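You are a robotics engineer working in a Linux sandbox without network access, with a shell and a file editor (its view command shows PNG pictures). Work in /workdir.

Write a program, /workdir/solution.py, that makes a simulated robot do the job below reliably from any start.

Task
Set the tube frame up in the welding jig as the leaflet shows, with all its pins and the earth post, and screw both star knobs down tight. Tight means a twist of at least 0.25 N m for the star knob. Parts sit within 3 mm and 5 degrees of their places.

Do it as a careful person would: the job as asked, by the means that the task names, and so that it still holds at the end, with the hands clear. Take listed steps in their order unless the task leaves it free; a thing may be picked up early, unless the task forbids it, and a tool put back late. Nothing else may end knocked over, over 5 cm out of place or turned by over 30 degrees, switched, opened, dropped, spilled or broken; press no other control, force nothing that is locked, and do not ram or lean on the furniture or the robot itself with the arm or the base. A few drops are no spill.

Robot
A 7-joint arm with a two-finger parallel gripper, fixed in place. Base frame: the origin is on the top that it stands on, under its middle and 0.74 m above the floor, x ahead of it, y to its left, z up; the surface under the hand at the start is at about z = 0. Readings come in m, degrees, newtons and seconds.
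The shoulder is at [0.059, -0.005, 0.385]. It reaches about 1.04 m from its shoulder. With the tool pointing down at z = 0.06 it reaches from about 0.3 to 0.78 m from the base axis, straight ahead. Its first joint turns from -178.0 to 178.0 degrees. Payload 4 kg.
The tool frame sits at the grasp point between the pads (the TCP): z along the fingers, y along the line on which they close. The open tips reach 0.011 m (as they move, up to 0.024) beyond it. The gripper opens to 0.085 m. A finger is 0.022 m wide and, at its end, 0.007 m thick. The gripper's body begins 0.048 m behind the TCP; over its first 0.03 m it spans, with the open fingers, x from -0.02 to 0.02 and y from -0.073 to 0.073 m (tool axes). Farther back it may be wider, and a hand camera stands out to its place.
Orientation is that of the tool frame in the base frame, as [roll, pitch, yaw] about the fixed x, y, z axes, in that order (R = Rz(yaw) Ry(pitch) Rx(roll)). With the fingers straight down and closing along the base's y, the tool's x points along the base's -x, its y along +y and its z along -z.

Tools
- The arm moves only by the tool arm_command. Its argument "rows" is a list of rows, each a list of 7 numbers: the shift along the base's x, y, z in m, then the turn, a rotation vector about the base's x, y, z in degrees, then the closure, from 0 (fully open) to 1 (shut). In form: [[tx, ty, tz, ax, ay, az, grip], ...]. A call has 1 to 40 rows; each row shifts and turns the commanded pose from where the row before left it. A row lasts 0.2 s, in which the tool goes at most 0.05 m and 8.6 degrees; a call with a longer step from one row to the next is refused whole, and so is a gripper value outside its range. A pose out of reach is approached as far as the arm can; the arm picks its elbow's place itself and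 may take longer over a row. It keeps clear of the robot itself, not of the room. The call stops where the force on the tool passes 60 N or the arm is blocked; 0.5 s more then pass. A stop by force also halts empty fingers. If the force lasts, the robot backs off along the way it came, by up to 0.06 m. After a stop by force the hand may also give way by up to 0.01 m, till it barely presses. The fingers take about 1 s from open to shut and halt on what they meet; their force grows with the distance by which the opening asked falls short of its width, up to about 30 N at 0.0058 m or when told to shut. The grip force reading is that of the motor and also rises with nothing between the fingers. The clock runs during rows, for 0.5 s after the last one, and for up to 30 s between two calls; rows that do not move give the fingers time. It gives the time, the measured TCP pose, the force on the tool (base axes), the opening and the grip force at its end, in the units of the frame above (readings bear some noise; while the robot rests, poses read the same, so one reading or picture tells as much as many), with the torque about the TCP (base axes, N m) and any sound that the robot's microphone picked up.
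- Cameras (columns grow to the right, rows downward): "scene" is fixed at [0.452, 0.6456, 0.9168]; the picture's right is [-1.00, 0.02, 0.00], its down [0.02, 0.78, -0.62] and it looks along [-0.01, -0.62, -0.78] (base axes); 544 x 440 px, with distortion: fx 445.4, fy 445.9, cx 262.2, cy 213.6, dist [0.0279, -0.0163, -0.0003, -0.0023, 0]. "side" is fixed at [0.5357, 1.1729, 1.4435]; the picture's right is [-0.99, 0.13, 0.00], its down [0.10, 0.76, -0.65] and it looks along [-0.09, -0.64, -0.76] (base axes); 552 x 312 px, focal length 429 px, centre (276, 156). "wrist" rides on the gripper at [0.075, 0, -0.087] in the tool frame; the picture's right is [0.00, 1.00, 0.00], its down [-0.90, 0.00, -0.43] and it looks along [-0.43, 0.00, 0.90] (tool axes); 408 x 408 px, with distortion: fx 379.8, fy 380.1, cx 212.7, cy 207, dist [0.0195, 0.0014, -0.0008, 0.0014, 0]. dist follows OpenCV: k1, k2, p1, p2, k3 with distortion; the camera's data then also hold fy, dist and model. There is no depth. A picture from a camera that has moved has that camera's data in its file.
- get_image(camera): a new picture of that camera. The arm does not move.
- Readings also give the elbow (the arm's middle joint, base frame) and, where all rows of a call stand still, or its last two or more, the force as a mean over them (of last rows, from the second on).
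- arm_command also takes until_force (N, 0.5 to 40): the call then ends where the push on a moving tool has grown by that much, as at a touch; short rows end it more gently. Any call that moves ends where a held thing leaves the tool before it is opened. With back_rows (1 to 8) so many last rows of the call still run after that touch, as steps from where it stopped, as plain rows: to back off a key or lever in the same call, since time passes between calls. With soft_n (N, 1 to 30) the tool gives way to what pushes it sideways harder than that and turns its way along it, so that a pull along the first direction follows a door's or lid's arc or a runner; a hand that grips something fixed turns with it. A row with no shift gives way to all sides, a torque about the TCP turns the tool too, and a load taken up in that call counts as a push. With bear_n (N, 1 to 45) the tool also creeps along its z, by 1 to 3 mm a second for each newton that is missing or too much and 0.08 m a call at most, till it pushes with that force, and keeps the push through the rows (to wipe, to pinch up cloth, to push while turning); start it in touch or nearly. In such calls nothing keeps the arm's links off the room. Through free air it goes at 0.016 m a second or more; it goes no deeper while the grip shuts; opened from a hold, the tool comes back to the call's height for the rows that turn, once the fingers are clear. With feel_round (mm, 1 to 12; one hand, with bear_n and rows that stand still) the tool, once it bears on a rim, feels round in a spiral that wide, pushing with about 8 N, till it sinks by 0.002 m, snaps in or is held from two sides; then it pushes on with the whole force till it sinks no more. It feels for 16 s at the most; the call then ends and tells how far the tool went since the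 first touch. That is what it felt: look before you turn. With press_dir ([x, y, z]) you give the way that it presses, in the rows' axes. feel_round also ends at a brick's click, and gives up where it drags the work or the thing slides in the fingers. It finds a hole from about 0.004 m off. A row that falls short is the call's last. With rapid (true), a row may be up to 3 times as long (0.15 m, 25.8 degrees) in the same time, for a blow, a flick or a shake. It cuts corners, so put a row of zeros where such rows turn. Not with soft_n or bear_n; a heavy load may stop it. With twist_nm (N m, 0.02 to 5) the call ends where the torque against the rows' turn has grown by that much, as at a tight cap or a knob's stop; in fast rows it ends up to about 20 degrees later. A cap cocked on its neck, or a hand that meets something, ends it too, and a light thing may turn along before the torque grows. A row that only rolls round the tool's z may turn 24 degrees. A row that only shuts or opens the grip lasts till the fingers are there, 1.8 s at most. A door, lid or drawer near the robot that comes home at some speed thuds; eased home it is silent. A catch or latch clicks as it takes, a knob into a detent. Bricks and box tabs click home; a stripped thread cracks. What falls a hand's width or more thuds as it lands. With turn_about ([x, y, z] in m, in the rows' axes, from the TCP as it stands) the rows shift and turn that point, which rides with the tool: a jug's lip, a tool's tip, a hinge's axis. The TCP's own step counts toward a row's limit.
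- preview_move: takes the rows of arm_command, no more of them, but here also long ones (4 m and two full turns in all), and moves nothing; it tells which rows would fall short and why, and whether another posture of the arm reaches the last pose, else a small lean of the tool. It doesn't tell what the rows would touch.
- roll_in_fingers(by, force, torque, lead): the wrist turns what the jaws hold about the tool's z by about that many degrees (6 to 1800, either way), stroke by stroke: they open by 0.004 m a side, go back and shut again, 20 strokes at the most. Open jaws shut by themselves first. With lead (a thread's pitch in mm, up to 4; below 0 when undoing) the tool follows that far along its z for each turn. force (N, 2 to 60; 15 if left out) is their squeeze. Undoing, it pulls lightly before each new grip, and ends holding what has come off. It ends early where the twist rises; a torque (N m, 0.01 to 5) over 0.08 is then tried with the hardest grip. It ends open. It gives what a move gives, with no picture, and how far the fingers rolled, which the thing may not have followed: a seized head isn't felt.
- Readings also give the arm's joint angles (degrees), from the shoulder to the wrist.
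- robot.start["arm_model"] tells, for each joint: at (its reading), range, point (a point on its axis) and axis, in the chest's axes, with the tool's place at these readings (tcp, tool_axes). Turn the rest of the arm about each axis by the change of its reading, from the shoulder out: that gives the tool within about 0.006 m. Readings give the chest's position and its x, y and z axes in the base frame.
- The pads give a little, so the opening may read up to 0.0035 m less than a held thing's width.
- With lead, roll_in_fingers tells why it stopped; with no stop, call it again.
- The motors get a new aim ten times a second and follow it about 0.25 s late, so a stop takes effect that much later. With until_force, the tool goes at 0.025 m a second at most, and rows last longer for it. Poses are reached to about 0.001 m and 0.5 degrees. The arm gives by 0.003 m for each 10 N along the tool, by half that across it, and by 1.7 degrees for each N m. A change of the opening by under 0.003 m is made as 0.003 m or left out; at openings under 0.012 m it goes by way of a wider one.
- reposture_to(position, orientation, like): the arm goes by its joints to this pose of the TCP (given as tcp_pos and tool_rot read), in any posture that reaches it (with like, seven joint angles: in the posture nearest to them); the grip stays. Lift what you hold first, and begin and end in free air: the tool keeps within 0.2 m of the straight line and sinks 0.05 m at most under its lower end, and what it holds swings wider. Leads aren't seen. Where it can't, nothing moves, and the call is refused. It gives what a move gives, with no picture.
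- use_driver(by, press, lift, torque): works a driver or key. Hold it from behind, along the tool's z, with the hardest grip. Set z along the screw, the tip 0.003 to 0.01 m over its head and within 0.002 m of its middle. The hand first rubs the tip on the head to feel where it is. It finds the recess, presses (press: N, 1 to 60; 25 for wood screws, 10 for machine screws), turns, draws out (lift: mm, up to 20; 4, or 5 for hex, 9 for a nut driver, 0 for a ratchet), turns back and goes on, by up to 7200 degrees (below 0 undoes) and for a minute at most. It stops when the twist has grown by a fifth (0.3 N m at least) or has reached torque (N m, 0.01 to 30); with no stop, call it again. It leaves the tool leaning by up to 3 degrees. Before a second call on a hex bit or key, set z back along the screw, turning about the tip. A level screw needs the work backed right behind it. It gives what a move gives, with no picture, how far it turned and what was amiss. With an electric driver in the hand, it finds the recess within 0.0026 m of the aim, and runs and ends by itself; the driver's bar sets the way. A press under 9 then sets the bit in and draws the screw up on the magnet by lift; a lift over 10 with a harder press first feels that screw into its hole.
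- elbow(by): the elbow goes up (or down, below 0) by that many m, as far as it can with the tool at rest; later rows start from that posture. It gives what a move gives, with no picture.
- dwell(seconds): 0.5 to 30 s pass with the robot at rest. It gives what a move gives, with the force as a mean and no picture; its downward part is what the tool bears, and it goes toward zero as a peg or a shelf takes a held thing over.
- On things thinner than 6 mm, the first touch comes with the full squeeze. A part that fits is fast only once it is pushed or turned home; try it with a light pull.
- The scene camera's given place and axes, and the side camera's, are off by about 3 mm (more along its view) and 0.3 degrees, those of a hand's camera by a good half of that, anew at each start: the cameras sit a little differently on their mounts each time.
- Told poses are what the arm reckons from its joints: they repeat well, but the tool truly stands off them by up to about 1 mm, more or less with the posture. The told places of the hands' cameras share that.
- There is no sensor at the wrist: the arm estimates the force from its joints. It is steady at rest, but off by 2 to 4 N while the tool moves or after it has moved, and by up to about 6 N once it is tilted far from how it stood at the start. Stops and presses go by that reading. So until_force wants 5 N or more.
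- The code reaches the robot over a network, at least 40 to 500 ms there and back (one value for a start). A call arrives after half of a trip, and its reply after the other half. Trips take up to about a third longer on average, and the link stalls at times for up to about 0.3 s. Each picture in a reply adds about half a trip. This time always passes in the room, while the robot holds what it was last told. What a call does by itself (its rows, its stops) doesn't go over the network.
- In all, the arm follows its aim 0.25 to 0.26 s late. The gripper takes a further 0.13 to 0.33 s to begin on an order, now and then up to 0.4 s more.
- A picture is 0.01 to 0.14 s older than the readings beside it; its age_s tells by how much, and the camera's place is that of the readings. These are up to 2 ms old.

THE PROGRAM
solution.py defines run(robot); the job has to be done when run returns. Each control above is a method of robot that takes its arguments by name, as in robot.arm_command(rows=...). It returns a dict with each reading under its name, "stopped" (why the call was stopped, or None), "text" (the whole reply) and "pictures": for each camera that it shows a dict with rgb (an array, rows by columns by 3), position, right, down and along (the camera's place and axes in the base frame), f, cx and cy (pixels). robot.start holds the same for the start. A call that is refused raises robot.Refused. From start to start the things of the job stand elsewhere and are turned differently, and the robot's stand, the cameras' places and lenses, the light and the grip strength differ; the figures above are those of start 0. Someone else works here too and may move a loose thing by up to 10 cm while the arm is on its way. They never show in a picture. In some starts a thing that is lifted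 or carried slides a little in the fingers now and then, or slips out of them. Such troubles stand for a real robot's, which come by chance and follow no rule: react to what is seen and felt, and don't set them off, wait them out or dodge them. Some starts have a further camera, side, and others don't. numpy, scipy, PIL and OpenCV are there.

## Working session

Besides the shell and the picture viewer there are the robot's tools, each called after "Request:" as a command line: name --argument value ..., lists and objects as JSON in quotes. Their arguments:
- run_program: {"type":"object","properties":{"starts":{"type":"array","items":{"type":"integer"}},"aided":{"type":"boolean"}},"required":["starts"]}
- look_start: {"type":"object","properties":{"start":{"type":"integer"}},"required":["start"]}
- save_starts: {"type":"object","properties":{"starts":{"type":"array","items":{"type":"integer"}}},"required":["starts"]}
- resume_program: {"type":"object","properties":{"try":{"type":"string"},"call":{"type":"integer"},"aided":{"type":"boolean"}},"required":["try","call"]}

Start 0 reads:
time_s: 0.0
tcp_pos: [0.4863, -0.2422, 0.3513]
tool_rot: [180.0, 0.0, 180.0]
ft_force: [0.0, 0.0, 0.0]
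ft_torque: [0.0, 0.0, 0.0]
finger_gap: 0.0852
gripper_force: 0.0
joint angles: [-13.7, 28.1, 25.6, 81.8, -12.3, 72.9, -139.7]
elbow: [0.253, -0.053, 0.7551]
chest position: [0.0001, -0.0, 0.3848]
chest axes: [[1.0, -0.0002, 0.0], [0.0002, 1.0, 0.0], [0.0, 0.0, 1.0]]
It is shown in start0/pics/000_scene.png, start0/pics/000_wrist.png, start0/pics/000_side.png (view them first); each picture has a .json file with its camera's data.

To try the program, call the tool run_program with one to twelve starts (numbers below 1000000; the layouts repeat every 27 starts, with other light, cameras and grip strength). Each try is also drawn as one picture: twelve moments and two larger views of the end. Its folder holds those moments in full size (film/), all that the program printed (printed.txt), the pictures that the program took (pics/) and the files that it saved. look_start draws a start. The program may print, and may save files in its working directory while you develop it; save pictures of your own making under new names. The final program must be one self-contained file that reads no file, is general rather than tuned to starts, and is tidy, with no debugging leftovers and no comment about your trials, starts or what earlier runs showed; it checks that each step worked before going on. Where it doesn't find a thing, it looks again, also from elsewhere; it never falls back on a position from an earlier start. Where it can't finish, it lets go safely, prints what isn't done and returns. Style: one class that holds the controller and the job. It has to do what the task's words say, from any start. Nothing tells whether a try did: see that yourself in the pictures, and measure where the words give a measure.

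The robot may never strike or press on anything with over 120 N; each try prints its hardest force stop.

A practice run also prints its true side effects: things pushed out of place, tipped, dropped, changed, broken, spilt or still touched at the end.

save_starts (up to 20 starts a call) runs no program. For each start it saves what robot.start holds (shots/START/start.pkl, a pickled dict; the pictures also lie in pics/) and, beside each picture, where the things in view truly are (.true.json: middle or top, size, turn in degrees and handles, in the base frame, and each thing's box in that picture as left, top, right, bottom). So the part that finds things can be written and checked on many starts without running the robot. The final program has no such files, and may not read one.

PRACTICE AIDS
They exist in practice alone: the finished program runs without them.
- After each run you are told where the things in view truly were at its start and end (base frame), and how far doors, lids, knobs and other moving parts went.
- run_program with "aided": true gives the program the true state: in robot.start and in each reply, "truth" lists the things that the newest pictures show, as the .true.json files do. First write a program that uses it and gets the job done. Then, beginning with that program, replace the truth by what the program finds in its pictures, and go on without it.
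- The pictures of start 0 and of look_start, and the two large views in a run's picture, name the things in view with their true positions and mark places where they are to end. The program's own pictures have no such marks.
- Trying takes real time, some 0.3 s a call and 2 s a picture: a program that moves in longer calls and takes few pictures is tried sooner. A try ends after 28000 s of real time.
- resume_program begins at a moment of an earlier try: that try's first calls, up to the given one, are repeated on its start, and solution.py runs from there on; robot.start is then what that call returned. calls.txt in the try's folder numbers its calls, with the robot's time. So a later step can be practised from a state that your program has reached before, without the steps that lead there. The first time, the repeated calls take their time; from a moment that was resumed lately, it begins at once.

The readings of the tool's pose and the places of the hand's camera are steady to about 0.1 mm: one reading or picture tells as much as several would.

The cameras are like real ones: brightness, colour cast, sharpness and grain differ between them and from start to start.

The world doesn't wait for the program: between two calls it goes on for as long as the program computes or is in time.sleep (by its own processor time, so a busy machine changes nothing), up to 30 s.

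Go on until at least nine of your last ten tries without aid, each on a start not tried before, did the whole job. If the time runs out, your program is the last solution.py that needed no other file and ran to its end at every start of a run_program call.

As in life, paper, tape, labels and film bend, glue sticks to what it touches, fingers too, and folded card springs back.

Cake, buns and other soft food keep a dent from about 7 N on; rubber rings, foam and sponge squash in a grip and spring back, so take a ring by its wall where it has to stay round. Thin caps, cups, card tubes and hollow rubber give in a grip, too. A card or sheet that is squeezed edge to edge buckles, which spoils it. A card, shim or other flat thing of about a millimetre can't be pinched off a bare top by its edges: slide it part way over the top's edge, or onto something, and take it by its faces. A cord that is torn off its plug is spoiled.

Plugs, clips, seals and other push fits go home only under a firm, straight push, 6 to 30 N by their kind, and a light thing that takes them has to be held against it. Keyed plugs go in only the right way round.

```bash
cd /workdir; ls -laR . | head -50; for f in start0/pics/*.json; do echo $f; cat $f; echo; done; nproc; free -g; python3 -c "import cv2, numpy, scipy; print(cv2.__version__, numpy.__version__, scipy.__version__)"; pip list 2>/dev/null
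```

```text
.:
total 16
drwxr-xr-x  4 agent agent 4096 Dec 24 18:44 .
drwxr-xr-x 22 root  root  4096 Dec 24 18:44 ..
drwxr-xr-x  2 agent agent 4096 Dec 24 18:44 pics
drwxr-xr-x  3 agent agent 4096 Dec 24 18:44 start0

./pics:
total 8
drwxr-xr-x 2 agent agent 4096 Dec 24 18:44 .
drwxr-xr-x 4 agent agent 4096 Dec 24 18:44 ..

./start0:
total 12
drwxr-xr-x 3 agent agent 4096 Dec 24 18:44 .
drwxr-xr-x 4 agent agent 4096 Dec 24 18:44 ..
drwxr-xr-x 2 agent agent 4096 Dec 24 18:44 pics

./start0/pics:
total 968
drwxr-xr-x 2 agent agent   4096 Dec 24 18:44 .
drwxr-xr-x 3 agent agent   4096 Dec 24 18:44 ..
-rw-r--r-- 1 agent agent    277 Jan  1  1970 000_scene.json
-rw-r--r-- 1 agent agent 396611 Jan  1  1970 000_scene.png
-rw-r--r-- 1 agent agent    197 Jan  1  1970 000_side.json
-rw-r--r-- 1 agent agent 276028 Jan  1  1970 000_side.png
-rw-r--r-- 1 agent agent    272 Jan  1  1970 000_wrist.json
-rw-r--r-- 1 agent agent 292571 Jan  1  1970 000_wrist.png
start0/pics/000_scene.json
{"position": [0.452, 0.6456, 0.9168], "right": [-0.9998, 0.0194, 0.0], "down": [0.0152, 0.7817, -0.6235], "along": [-0.0121, -0.6234, -0.7818], "f": 445.4, "cx": 262.2, "cy": 213.6, "fy": 445.9, "dist": [0.0279, -0.0163, -0.0003, -0.0023, 0], "model": "radial", "age_s": 0.113}
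start0/pics/000_side.json
{"position": [0.5357, 1.1729, 1.4435], "right": [-0.9912, 0.132, 0.0], "down": [0.1008, 0.7565, -0.6462], "along": [-0.0853, -0.6406, -0.7632], "f": 428.6, "cx": 276.0, "cy": 156.0, "age_s": 0.117}
start0/pics/000_wrist.json
{"position": [0.4109, -0.2429, 0.4384], "right": [0.0004, 1.0, 0.0006], "down": [0.9023, -0.0006, 0.431], "along": [0.431, 0.0003, -0.9023], "f": 379.8, "cx": 212.7, "cy": 207.0, "fy": 380.1, "dist": [0.0195, 0.0014, -0.0008, 0.0014, 0], "model": "radial", "age_s": 0.112}
2
               total        used        free      shared  buff/cache   available
Mem:               3           0           3           0           0           3
Swap:              0           0           0
4.12.0 2.3.5 1.16.1
```

View /workdir/start0/pics/000_scene.png

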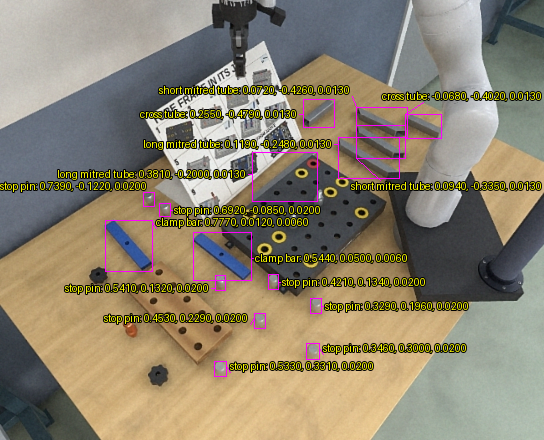

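View /workdir/start0/pics/000_wrist.png

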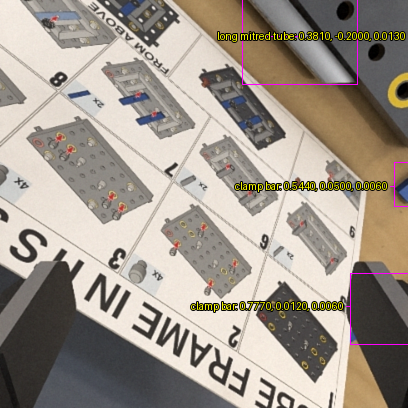

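View /workdir/start0/pics/000_side.png

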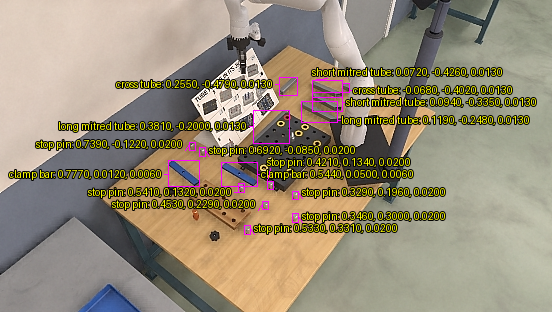

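Request:
save_starts --starts '[0,1,2,3,4,5,6,7,8,9,10,11,12,13,14,15,16,17,18,19]'

```text
shots/0: start.pkl, pics/000_scene.true.json, pics/000_wrist.true.json, pics/000_side.true.json
shots/1: start.pkl, pics/000_scene.true.json, pics/000_wrist.true.json, pics/000_side.true.json
shots/2: start.pkl, pics/000_scene.true.json, pics/000_wrist.true.json, pics/000_side.true.json
shots/3: start.pkl, pics/000_scene.true.json, pics/000_wrist.true.json, pics/000_side.true.json
shots/4: start.pkl, pics/000_scene.true.json, pics/000_wrist.true.json, pics/000_side.true.json
shots/5: start.pkl, pics/000_scene.true.json, pics/000_wrist.true.json, pics/000_side.true.json
shots/6: start.pkl, pics/000_scene.true.json, pics/000_wrist.true.json, pics/000_side.true.json
shots/7: start.pkl, pics/000_scene.true.json, pics/000_wrist.true.json, pics/000_side.true.json
shots/8: start.pkl, pics/000_scene.true.json, pics/000_wrist.true.json, pics/000_side.true.json
shots/9: start.pkl, pics/000_scene.true.json, pics/000_wrist.true.json, pics/000_side.true.json
shots/10: start.pkl, pics/000_scene.true.json, pics/000_wrist.true.json, pics/000_side.true.json
shots/11: start.pkl, pics/000_scene.true.json, pics/000_wrist.true.json, pics/000_side.true.json
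shots/12: start.pkl, pics/000_scene.true.json, pics/000_wrist.true.json, pics/000_side.true.json
shots/13: start.pkl, pics/000_scene.true.json, pics/000_wrist.true.json, pics/000_side.true.json
shots/14: start.pkl, pics/000_scene.true.json, pics/000_wrist.true.json, pics/000_side.true.json
shots/15: start.pkl, pics/000_scene.true.json, pics/000_wrist.true.json, pics/000_side.true.json
shots/16: start.pkl, pics/000_scene.true.json, pics/000_wrist.true.json, pics/000_side.true.json
shots/17: start.pkl, pics/000_scene.true.json, pics/000_wrist.true.json, pics/000_side.true.json
shots/18: start.pkl, pics/000_scene.true.json, pics/000_wrist.true.json, pics/000_side.true.json
shots/19: start.pkl, pics/000_scene.true.json, pics/000_wrist.true.json, pics/000_side.true.json
```

Request:
save_starts --starts '[20,21,22,23,24,25,26]'

```text
shots/20: start.pkl, pics/000_scene.true.json, pics/000_wrist.true.json, pics/000_side.true.json
shots/21: start.pkl, pics/000_scene.true.json, pics/000_wrist.true.json, pics/000_side.true.json
shots/22: start.pkl, pics/000_scene.true.json, pics/000_wrist.true.json, pics/000_side.true.json
shots/23: start.pkl, pics/000_scene.true.json, pics/000_wrist.true.json, pics/000_side.true.json
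shots/24: start.pkl, pics/000_scene.true.json, pics/000_wrist.true.json, pics/000_side.true.json
shots/25: start.pkl, pics/000_scene.true.json, pics/000_wrist.true.json, pics/000_side.true.json
shots/26: start.pkl, pics/000_scene.true.json, pics/000_wrist.true.json, pics/000_side.true.json
```

```bash
cd /workdir; ls -R shots/0; cat shots/0/pics/000_scene.true.json; echo; python3 -c "
import pickle
d=pickle.load(open('shots/0/start.pkl','rb'))
for k,v in d.items():
    if k=='pictures':
        for c,p in v.items(): print(c,{a:(b if a!='rgb' else b.shape) for a,b in p.items()})
    else: print(k,':',v)
"
```

```text
shots/0:
pics
start.pkl

shots/0/pics:
000_scene.json
000_scene.png
000_scene.true.json
000_side.json
000_side.png
000_side.true.json
000_wrist.json
000_wrist.png
000_wrist.true.json
{"time_s": 0.0, "things": [{"name": "short mitred tube", "centre": [0.094, -0.335, 0.013], "size": [0.174, 0.025, 0.025], "yaw": -47.0, "tilt": 0, "foot_top_z": [0.0, 0.025], "box": [356, 125, 405, 158]}, {"name": "long mitred tube", "centre": [0.381, -0.2, 0.013], "size": [0.274, 0.025, 0.025], "yaw": -134.0, "tilt": 0, "foot_top_z": [0.0, 0.025], "box": [252, 152, 317, 201]}, {"name": "cross tube", "centre": [-0.068, -0.402, 0.013], "size": [0.124, 0.025, 0.025], "yaw": 139.0, "tilt": 0, "foot_top_z": [0.0, 0.025], "box": [405, 114, 441, 138]}, {"name": "clamp bar", "centre": [0.544, 0.05, 0.006], "size": [0.17, 0.028, 0.012], "yaw": -43.0, "tilt": 0, "foot_top_z": [0.0, 0.012], "box": [193, 232, 251, 280]}, {"name": "short mitred tube", "centre": [0.072, -0.426, 0.013], "size": [0.174, 0.025, 0.025], "yaw": -41.0, "tilt": 0, "foot_top_z": [0.0, 0.025], "box": [356, 107, 407, 137]}, {"name": "long mitred tube", "centre": [0.119, -0.248, 0.013], "size": [0.274, 0.025, 0.025],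 "yaw": -44.0, "tilt": 0, "foot_top_z": [0.0, 0.025], "box": [338, 137, 399, 178]}, {"name": "cross tube", "centre": [0.255, -0.479, 0.013], "size": [0.124, 0.025, 0.025], "yaw": 47.0, "tilt": 0, "foot_top_z": [0.0, 0.025], "box": [303, 99, 334, 127]}, {"name": "clamp bar", "centre": [0.777, 0.012, 0.006], "size": [0.17, 0.028, 0.012], "yaw": 131.0, "tilt": 0, "foot_top_z": [0.0, 0.012], "box": [105, 220, 152, 271]}, {"name": "stop pin", "centre": [0.421, 0.134, 0.02], "size": [0.024, 0.024, 0.039], "yaw": 75.0, "tilt": 0, "foot_top_z": [0.0, 0.039], "box": [268, 274, 278, 289]}, {"name": "stop pin", "centre": [0.453, 0.229, 0.02], "size": [0.024, 0.024, 0.039], "yaw": 43.0, "tilt": 0, "foot_top_z": [0.0, 0.039], "box": [254, 313, 265, 328]}, {"name": "stop pin", "centre": [0.533, 0.331, 0.02], "size": [0.024, 0.024, 0.039], "yaw": -121.0, "tilt": 0, "foot_top_z": [0.0, 0.039], "box": [214, 361, 226, 376]}, {"name": "stop pin", "centre": [0.692, -0.085, 0.02], "size": [0.024, 0.024, 0.039], "yaw": 52.0, "tilt": 0, "foot_top_z": [0.0, 0.039], "box": [159, 203, 170, 216]}, {"name": "stop pin", "centre": [0.739, -0.122, 0.02], "size": [0.024, 0.024, 0.039], "yaw": 40.0, "tilt": 0, "foot_top_z": [0.0, 0.039], "box": [143, 192, 154, 206]}, {"name": "stop pin", "centre": [0.541, 0.132, 0.02], "size": [0.024, 0.024, 0.039], "yaw": -27.0, "tilt": 0, "foot_top_z": [0.0, 0.039], "box": [215, 275, 225, 290]}, {"name": "stop pin", "centre": [0.329, 0.196, 0.02], "size": [0.024, 0.024, 0.039], "yaw": 142.0, "tilt": 0, "foot_top_z": [0.0, 0.039], "box": [310, 298, 321, 313]}, {"name": "stop pin", "centre": [0.346, 0.3, 0.02], "size": [0.024, 0.024, 0.039], "yaw": 56.0, "tilt": 0, "foot_top_z": [0.0, 0.039], "box": [306, 343, 319, 359]}]}
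stopped : None
text : time_s: 0.0
tcp_pos: [0.4863, -0.2422, 0.3513]
tool_rot: [180.0, 0.0, 180.0]
ft_force: [0.0, 0.0, 0.0]
ft_torque: [0.0, 0.0, 0.0]
finger_gap: 0.0852
gripper_force: 0.0
joint angles: [-13.7, 28.1, 25.6, 81.8, -12.3, 72.9, -139.7]
elbow: [0.253, -0.053, 0.7551]
chest position: [0.0001, -0.0, 0.3848]
chest axes: [[1.0, -0.0002, 0.0], [0.0002, 1.0, 0.0], [0.0, 0.0, 1.0]]
time_s : 0.0
tcp_pos : [0.4863, -0.2422, 0.3513]
tool_rot : [180.0, 0.0, 180.0]
ft_force : [0.0, 0.0, 0.0]
ft_torque : [0.0, 0.0, 0.0]
finger_gap : 0.0852
gripper_force : 0.0
joint angles : [-13.7, 28.1, 25.6, 81.8, -12.3, 72.9, -139.7]
elbow : [0.253, -0.053, 0.7551]
chest position : [0.0001, -0.0, 0.3848]
chest axes : [[1.0, -0.0002, 0.0], [0.0002, 1.0, 0.0], [0.0, 0.0, 1.0]]
scene {'position': array([0.452 , 0.6456, 0.9168]), 'right': array([-0.9998,  0.0194,  0.    ]), 'down': array([ 0.0152,  0.7817, -0.6235]), 'along': array([-0.0121, -0.6234, -0.7818]), 'f': 445.4, 'cx': 262.2, 'cy': 213.6, 'fy': 445.9, 'dist': array([ 0.0279, -0.0163, -0.0003, -0.0023,  0.    ]), 'model': 'radial', 'age_s': 0.113, 'rgb': (440, 544, 3)}
wrist {'position': array([ 0.4109, -0.2429,  0.4384]), 'right': array([4.e-04, 1.e+00, 6.e-04]), 'down': array([ 9.023e-01, -6.000e-04,  4.310e-01]), 'along': array([ 4.310e-01,  3.000e-04, -9.023e-01]), 'f': 379.8, 'cx': 212.7, 'cy': 207.0, 'fy': 380.1, 'dist': array([ 0.0195,  0.0014, -0.0008,  0.0014,  0.    ]), 'model': 'radial', 'age_s': 0.112, 'rgb': (408, 408, 3)}
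side {'position': array([0.5357, 1.1729, 1.4435]), 'right': array([-0.9912,  0.132 ,  0.    ]), 'down': array([ 0.1008,  0.7565, -0.6462]), 'along': array([-0.0853, -0.6406, -0.7632]), 'f': 428.6, 'cx': 276.0, 'cy': 156.0, 'age_s': 0.117, 'rgb': (312, 552, 3)}
arm_model : {'at': [-13.72, 28.06, 25.55, 81.82, -12.28, 72.87, -139.72], 'range': [[-175.0, 175.0], [-126.0, 126.0], [-175.0, 175.0], [2.0, 145.0], [-175.0, 175.0], [-117.0, 117.0], [-175.0, 175.0]], 'point': [[0.06, 0.0, -0.1283], [0.0587, -0.0052, 0.0], [0.1534, -0.0349, 0.1857], [0.2532, -0.0533, 0.37], [0.409, -0.177, 0.3073], [0.4863, -0.2423, 0.2761], [0.4865, -0.2421, 0.1087]], 'axis': [[0.0, 0.0, 1.0], [0.2371, 0.9715, 0.0], [-0.457, 0.1116, -0.8824], [0.5837, 0.7862, -0.2029], [-0.7293, 0.6175, 0.2946], [0.6463, 0.7631, 0.0003], [-0.0001, -0.0003, 1.0]], 'slides': [False, False, False, False, False, False, False], 'tcp': [0.4865, -0.2421, -0.0334], 'tool_axes': [[-1.0, -0.0003, -0.0001], [-0.0003, 1.0, 0.0003], [0.0001, 0.0003, -1.0]]}
```

```bash
cd /workdir; mkdir -p v; python3 -c "
import cv2, numpy as np
a=cv2.imread('shots/0/pics/000_scene.png')
cv2.imwrite('v/a.png',cv2.resize(a,None,fx=3,fy=3,interpolation=cv2.INTER_CUBIC))
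a=cv2.imread('shots/0/pics/000_wrist.png')
cv2.imwrite('v/b.png',cv2.resize(a[::-1,::-1],None,fx=3,fy=3,interpolation=cv2.INTER_CUBIC))
import pickle
for s in range(27):
    d=pickle.load(open(f'shots/{s}/start.pkl','rb'))
    print(s,d['tcp_pos'],d['tool_rot'],d['joint angles'],d['chest position'],{c:(p['rgb'].shape[:2],p['f'],list(np.round(p['position'],2))) for c,p in d['pictures'].items()}.__repr__().replace('np.float64',''))
"
```

```text
0 [0.4863, -0.2422, 0.3513] [180.0, 0.0, 180.0] [-13.7, 28.1, 25.6, 81.8, -12.3, 72.9, -139.7] [0.0001, -0.0, 0.3848] {'scene': ((440, 544), 445.4, [(0.45), (0.65), (0.92)]), 'wrist': ((408, 408), 379.8, [(0.41), (-0.24), (0.44)]), 'side': ((312, 552), 428.6, [(0.54), (1.17), (1.44)])}
1 [0.4797, -0.1258, 0.3635] [179.9, 0.0, 179.9] [12.7, 22.9, 42.8, 91.3, -16.1, 72.3, -147.3] [0.0, -0.0001, 0.3847] {'scene': ((440, 544), 607.9, [(-0.7), (1.16), (1.3)]), 'wrist': ((408, 408), 379.8, [(0.41), (-0.13), (0.45)]), 'side': ((312, 552), 294.8, [(0.03), (0.86), (0.92)])}
2 [0.4334, 0.2747, 0.3832] [-180.0, 0.0, 180.0] [23.5, 23.7, -19.2, 82.2, 7.9, 75.4, 136.9] [-0.0002, 0.0001, 0.3848] {'scene': ((440, 544), 442.9, [(0.02), (0.71), (1.05)]), 'wrist': ((408, 408), 379.8, [(0.36), (0.28), (0.47)]), 'side': ((312, 552), 428.6, [(-0.8), (1.19), (1.22)])}
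3 [0.371, 0.2277, 0.3134] [180.0, 0.0, -180.0] [16.9, 18.3, -24.7, 104.8, 8.8, 58.7, 134.8] [-0.0, 0.0, 0.3848] {'scene': ((440, 544), 519.8, [(0.52), (0.67), (1.32)]), 'wrist': ((408, 408), 379.8, [(0.3), (0.23), (0.4)]), 'side': ((312, 552), 360.6, [(1.04), (0.32), (1.32)])}
4 [0.4744, -0.0519, 0.3786] [-180.0, 0.0, 180.0] [32.2, 21.9, 56.0, 93.5, -18.7, 74.6, -153.1] [0.0001, -0.0002, 0.3847] {'scene': ((440, 544), 462.5, [(0.03), (0.97), (0.74)]), 'wrist': ((408, 408), 379.8, [(0.4), (-0.05), (0.47)]), 'side': ((312, 552), 428.6, [(-0.69), (1.32), (1.12)])}
5 [0.4379, 0.3223, 0.3823] [180.0, 0.0, -180.0] [35.8, 27.1, -7.3, 75.6, 3.4, 77.4, 136.9] [-0.0001, -0.0, 0.3848] {'scene': ((440, 544), 401.4, [(0.03), (0.76), (0.88)]), 'wrist': ((408, 408), 379.8, [(0.36), (0.32), (0.47)]), 'side': ((312, 552), 428.6, [(-0.61), (0.99), (1.38)])}
6 [0.4697, -0.2736, 0.3416] [-179.9, 0.0, -179.9] [-20.3, 28.4, 21.4, 82.5, -10.5, 71.1, -137.1] [0.0002, -0.0, 0.3848] {'scene': ((440, 544), 401.1, [(0.52), (0.74), (0.93)]), 'wrist': ((408, 408), 379.8, [(0.39), (-0.27), (0.43)]), 'side': ((312, 552), 428.6, [(0.74), (1.43), (1.22)])}
7 [0.2957, 0.3885, 0.3282] [-180.0, 0.1, -180.0] [55.1, 23.9, -5.2, 91.1, 2.4, 65.0, 119.2] [0.0, -0.0, 0.3849] {'scene': ((440, 544), 607.9, [(-0.29), (1.27), (1.55)]), 'wrist': ((408, 408), 379.8, [(0.22), (0.39), (0.42)]), 'side': ((312, 552), 273.5, [(0.52), (0.88), (1.0)])}
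8 [0.4246, -0.2991, 0.2792] [180.0, 0.0, 179.9] [-30.6, 29.0, 13.4, 93.0, -7.6, 58.9, -133.7] [0.0002, 0.0001, 0.3846] {'scene': ((440, 544), 479.2, [(0.71), (0.83), (0.76)]), 'wrist': ((408, 408), 379.8, [(0.35), (-0.3), (0.37)]), 'side': ((312, 552), 428.6, [(0.97), (1.41), (1.15)])}
9 [0.2937, 0.3049, 0.38] [180.0, 0.0, -180.0] [47.6, 12.3, -5.9, 97.6, 1.3, 70.1, 126.2] [-0.0, -0.0002, 0.3848] {'scene': ((440, 544), 475.8, [(0.48), (-0.71), (1.33)]), 'wrist': ((408, 408), 379.8, [(0.22), (0.3), (0.47)]), 'side': ((312, 552), 404.4, [(-0.19), (-0.62), (1.31)])}
10 [0.4666, 0.2793, 0.3409] [-180.0, 0.1, -180.0] [22.1, 29.5, -19.8, 81.3, 10.2, 70.9, 137.1] [0.0001, -0.0, 0.3846] {'scene': ((440, 544), 434.9, [(-0.21), (0.92), (0.73)]), 'wrist': ((408, 408), 379.8, [(0.39), (0.28), (0.43)]), 'side': ((312, 552), 428.6, [(-0.44), (-0.79), (1.05)])}
11 [0.2347, 0.3956, 0.3754] [179.9, 0.0, -179.9] [62.6, 18.7, -4.6, 89.7, 1.6, 71.6, 112.6] [-0.0001, 0.0, 0.385] {'scene': ((440, 544), 548.1, [(-0.08), (1.25), (0.99)]), 'wrist': ((408, 408), 379.8, [(0.16), (0.39), (0.46)]), 'side': ((312, 552), 428.6, [(-0.98), (1.56), (1.5)])}
12 [0.4868, -0.2412, 0.3559] [-180.0, 0.0, 180.0] [-14.3, 27.8, 24.4, 81.2, -11.6, 73.5, -140.5] [0.0, -0.0001, 0.3847] {'scene': ((440, 544), 385.8, [(0.29), (0.62), (0.99)]), 'wrist': ((408, 408), 379.8, [(0.41), (-0.24), (0.44)]), 'side': ((312, 552), 428.6, [(0.29), (1.13), (1.53)])}
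13 [0.4079, 0.1285, 0.3282] [-180.0, 0.0, 179.8] [-19.1, 21.1, -52.0, 105.0, 18.6, 62.9, 140.2] [0.0001, -0.0001, 0.3848] {'scene': ((440, 544), 539.9, [(0.62), (1.09), (1.02)]), 'wrist': ((408, 408), 379.8, [(0.33), (0.13), (0.42)]), 'side': ((312, 552), 428.6, [(0.73), (1.81), (1.56)])}
14 [0.386, -0.2136, 0.2838] [180.0, 0.0, -180.0] [-16.5, 19.6, 22.0, 108.3, -9.0, 53.7, -137.3] [0.0, 0.0001, 0.3847] {'scene': ((440, 544), 465.6, [(0.57), (0.72), (0.76)]), 'wrist': ((408, 408), 379.8, [(0.31), (-0.21), (0.37)]), 'side': ((312, 552), 428.6, [(0.72), (1.33), (1.18)])}
15 [0.4498, 0.0949, 0.3834] [-180.0, 0.0, 180.0] [-23.4, 21.4, -51.5, 93.1, 17.3, 73.9, 149.1] [0.0001, -0.0, 0.3849] {'scene': ((440, 544), 607.9, [(-0.3), (1.29), (1.06)]), 'wrist': ((408, 408), 379.8, [(0.37), (0.1), (0.47)]), 'side': ((312, 552), 428.6, [(-0.64), (1.95), (1.57)])}
16 [0.3236, -0.3814, 0.2845] [-180.0, -0.1, 179.9] [-53.1, 27.6, 3.6, 93.7, -1.9, 58.8, -122.9] [0.0, -0.0001, 0.3848] {'scene': ((440, 544), 549.4, [(0.37), (0.89), (0.81)]), 'wrist': ((408, 408), 379.8, [(0.25), (-0.38), (0.37)]), 'side': ((312, 552), 428.6, [(0.44), (1.52), (1.21)])}
17 [0.1992, 0.4174, 0.3313] [180.0, 0.0, -179.9] [68.5, 21.9, -4.0, 93.6, 1.7, 64.6, 107.1] [0.0001, -0.0, 0.3847] {'scene': ((440, 544), 607.9, [(-0.7), (1.81), (1.6)]), 'wrist': ((408, 408), 379.8, [(0.12), (0.42), (0.42)]), 'side': ((312, 552), 390.0, [(-0.3), (1.21), (1.06)])}
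18 [0.2476, -0.4362, 0.3672] [-180.0, 0.0, 180.0] [-63.9, 24.3, 4.7, 82.6, -2.0, 73.1, -111.3] [-0.0, 0.0, 0.3848] {'scene': ((440, 544), 410.0, [(0.55), (0.74), (0.78)]), 'wrist': ((408, 408), 379.8, [(0.17), (-0.44), (0.45)]), 'side': ((312, 552), 428.6, [(0.71), (1.34), (1.2)])}
19 [0.2956, 0.4384, 0.2843] [180.0, 0.0, -180.0] [56.7, 32.1, -7.8, 86.4, 4.7, 61.8, 114.5] [-0.0, -0.0001, 0.3849] {'scene': ((440, 544), 428.6, [(-0.32), (0.84), (0.77)]), 'wrist': ((408, 408), 379.8, [(0.22), (0.44), (0.37)]), 'side': ((312, 552), 428.6, [(-0.69), (1.34), (1.19)])}
20 [0.5047, 0.0631, 0.3216] [-180.0, 0.0, 180.0] [-29.9, 38.2, -64.1, 91.5, 35.6, 73.1, 139.9] [-0.0, -0.0001, 0.3848] {'scene': ((440, 544), 607.9, [(-0.18), (1.28), (1.0)]), 'wrist': ((408, 408), 379.8, [(0.43), (0.06), (0.41)]), 'side': ((312, 552), 266.8, [(-0.18), (0.63), (1.08)])}
21 [0.5417, -0.0431, 0.3223] [-180.0, 0.0, 180.0] [23.1, 32.4, 46.0, 87.1, -24.1, 70.8, -153.6] [-0.0001, -0.0002, 0.3848] {'scene': ((440, 544), 484.9, [(0.44), (0.84), (0.8)]), 'wrist': ((408, 408), 379.8, [(0.47), (-0.04), (0.41)]), 'side': ((312, 552), 428.6, [(0.51), (1.46), (1.22)])}
22 [0.31, 0.4073, 0.3681] [180.0, 0.0, 180.0] [54.8, 25.0, -5.4, 81.5, 2.4, 73.5, 119.7] [-0.0, -0.0, 0.3845] {'scene': ((440, 544), 444.6, [(0.02), (1.05), (0.75)]), 'wrist': ((408, 408), 379.8, [(0.24), (0.41), (0.46)]), 'side': ((312, 552), 428.6, [(-0.65), (1.47), (1.14)])}
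23 [0.3093, -0.3695, 0.3682] [180.0, 0.0, -180.0] [-52.3, 20.5, 5.5, 88.3, -2.0, 71.2, -121.9] [0.0001, 0.0001, 0.3849] {'scene': ((440, 544), 389.9, [(0.5), (0.62), (0.95)]), 'wrist': ((408, 408), 379.8, [(0.23), (-0.37), (0.46)]), 'side': ((312, 552), 428.6, [(0.66), (1.13), (1.48)])}
24 [0.4578, 0.0356, 0.3748] [-180.0, 0.0, -179.8] [-43.6, 36.1, -80.9, 94.2, 36.0, 81.2, 138.6] [-0.0001, 0.0001, 0.3847] {'scene': ((440, 544), 464.9, [(-0.1), (1.04), (0.75)]), 'wrist': ((408, 408), 379.8, [(0.38), (0.04), (0.46)]), 'side': ((312, 552), 428.6, [(-0.35), (1.62), (1.14)])}
25 [0.5014, -0.0608, 0.3783] [180.0, 0.0, 180.0] [26.5, 25.2, 52.0, 88.2, -20.2, 76.5, -152.4] [0.0, 0.0, 0.3849] {'scene': ((440, 544), 454.4, [(-0.11), (0.94), (0.72)]), 'wrist': ((408, 408), 379.8, [(0.43), (-0.06), (0.47)]), 'side': ((312, 552), 428.6, [(-0.88), (1.2), (1.09)])}
26 [0.4974, 0.2191, 0.3109] [-180.0, -0.1, -180.0] [5.9, 33.3, -33.6, 84.9, 19.2, 67.7, 137.5] [0.0, 0.0, 0.3848] {'scene': ((440, 544), 421.3, [(-0.01), (0.95), (0.79)]), 'wrist': ((408, 408), 379.8, [(0.42), (0.22), (0.4)]), 'side': ((312, 552), 428.6, [(-0.42), (1.9), (1.5)])}
```

View /workdir/v/a.png

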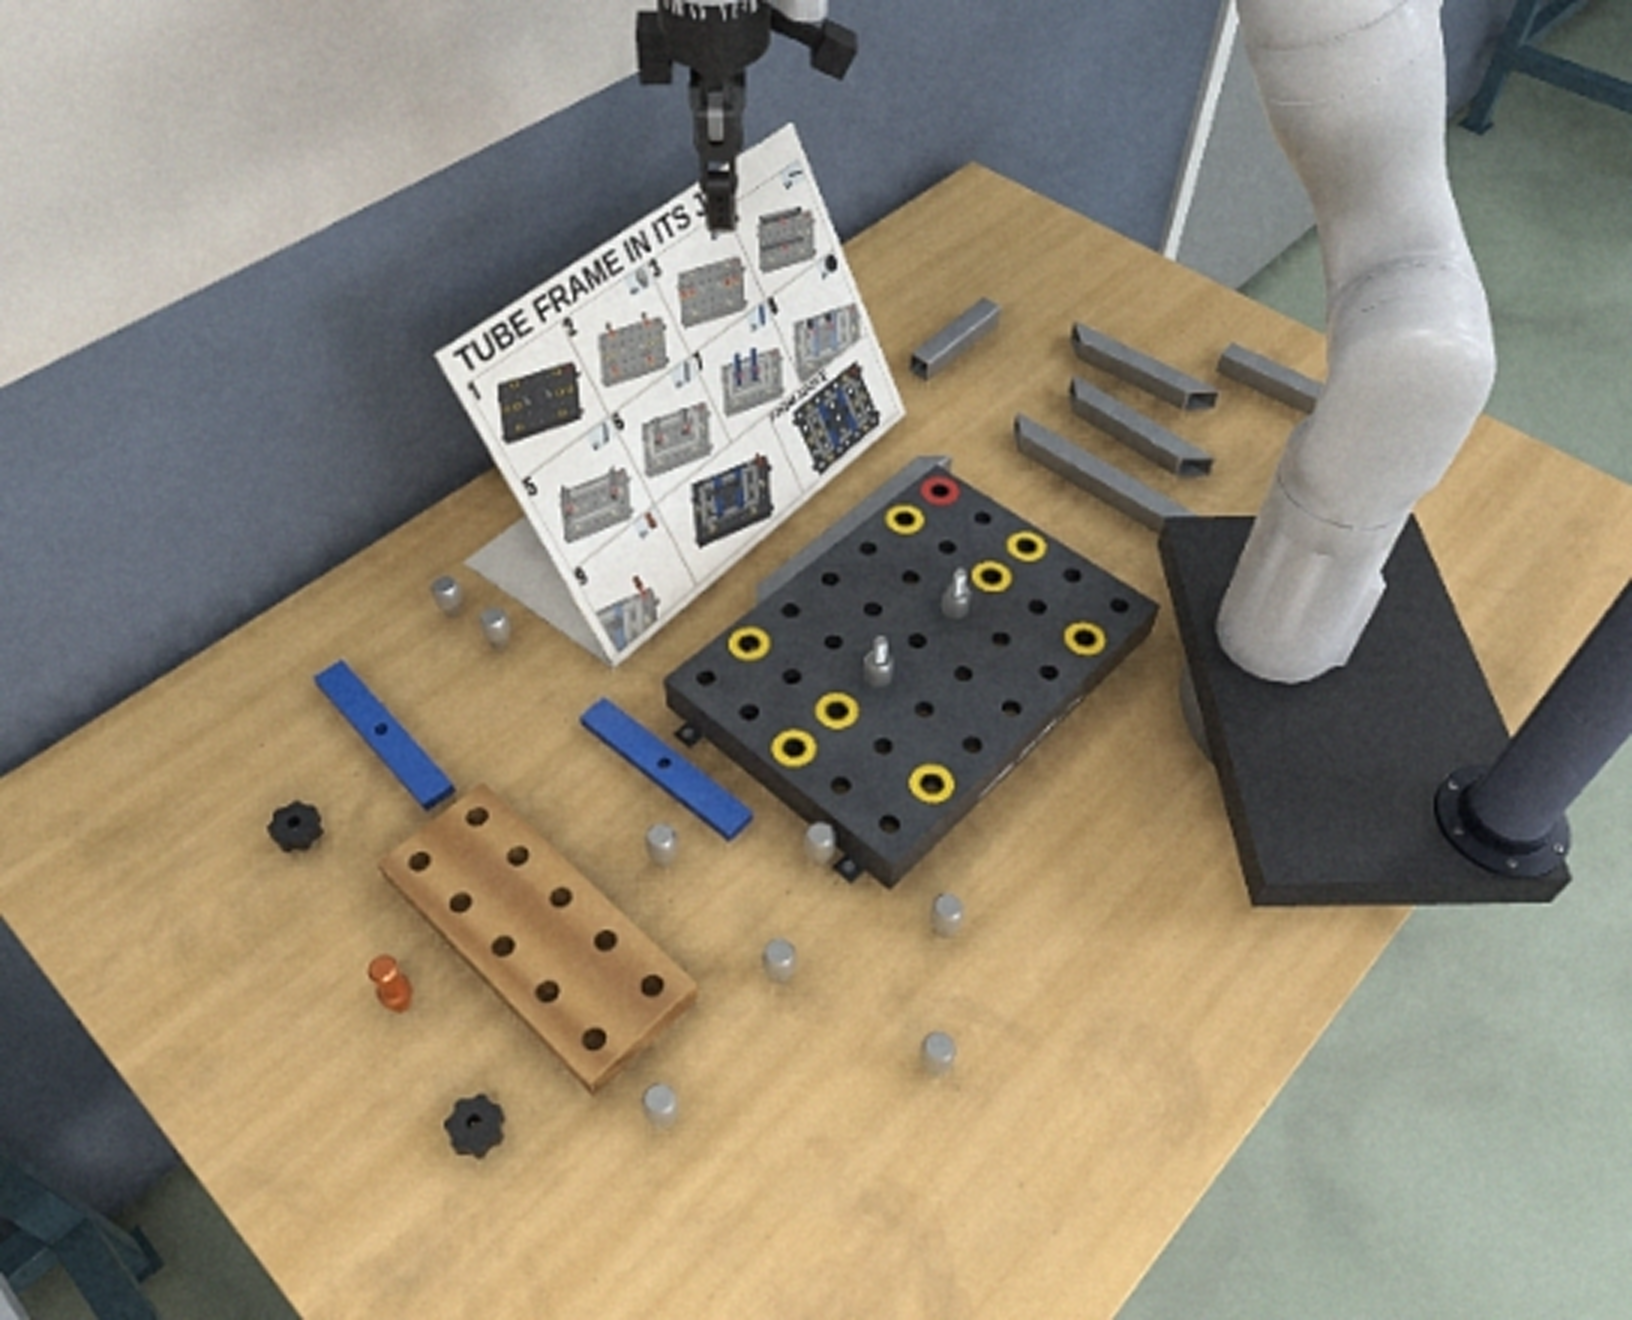

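View /workdir/v/b.png

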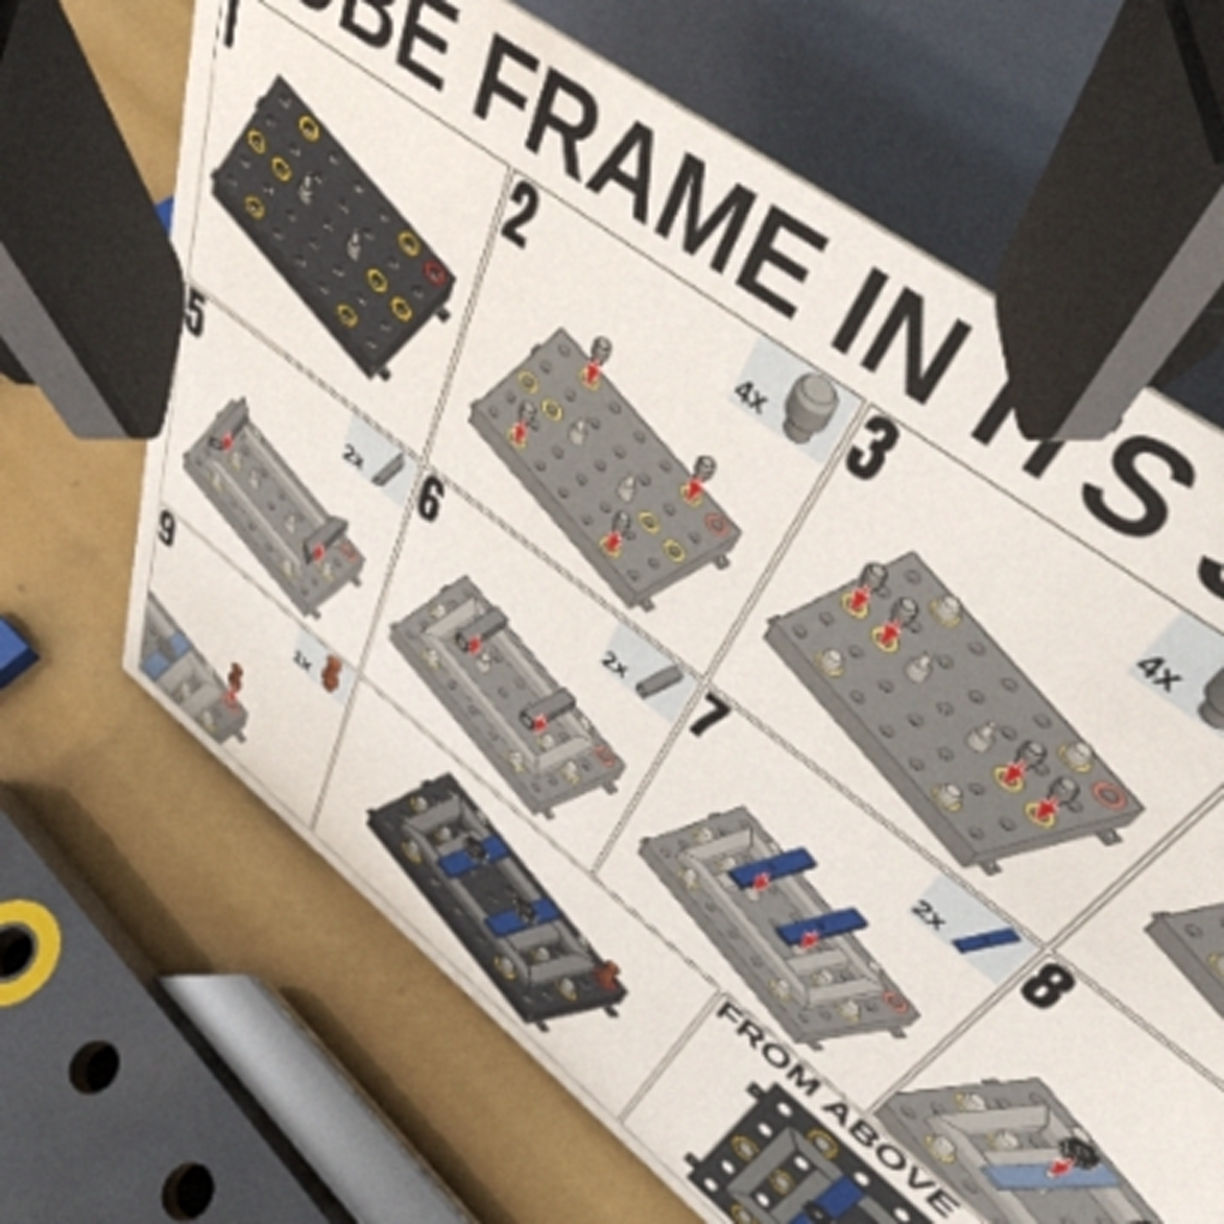

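```bash
cd /workdir; python3 -c "
import cv2, numpy as np
for g in range(0,27,9):
    ims=[]
    for s in range(g,g+9):
        a=cv2.imread(f'shots/{s}/pics/000_scene.png')
        cv2.putText(a,str(s),(5,25),0,0.9,(0,0,255),2)
        ims.append(a)
    cv2.imwrite(f'v/m{g}.png',np.vstack([np.hstack(ims[i:i+3]) for i in (0,3,6)]))
"
```

```text
(no output)
```

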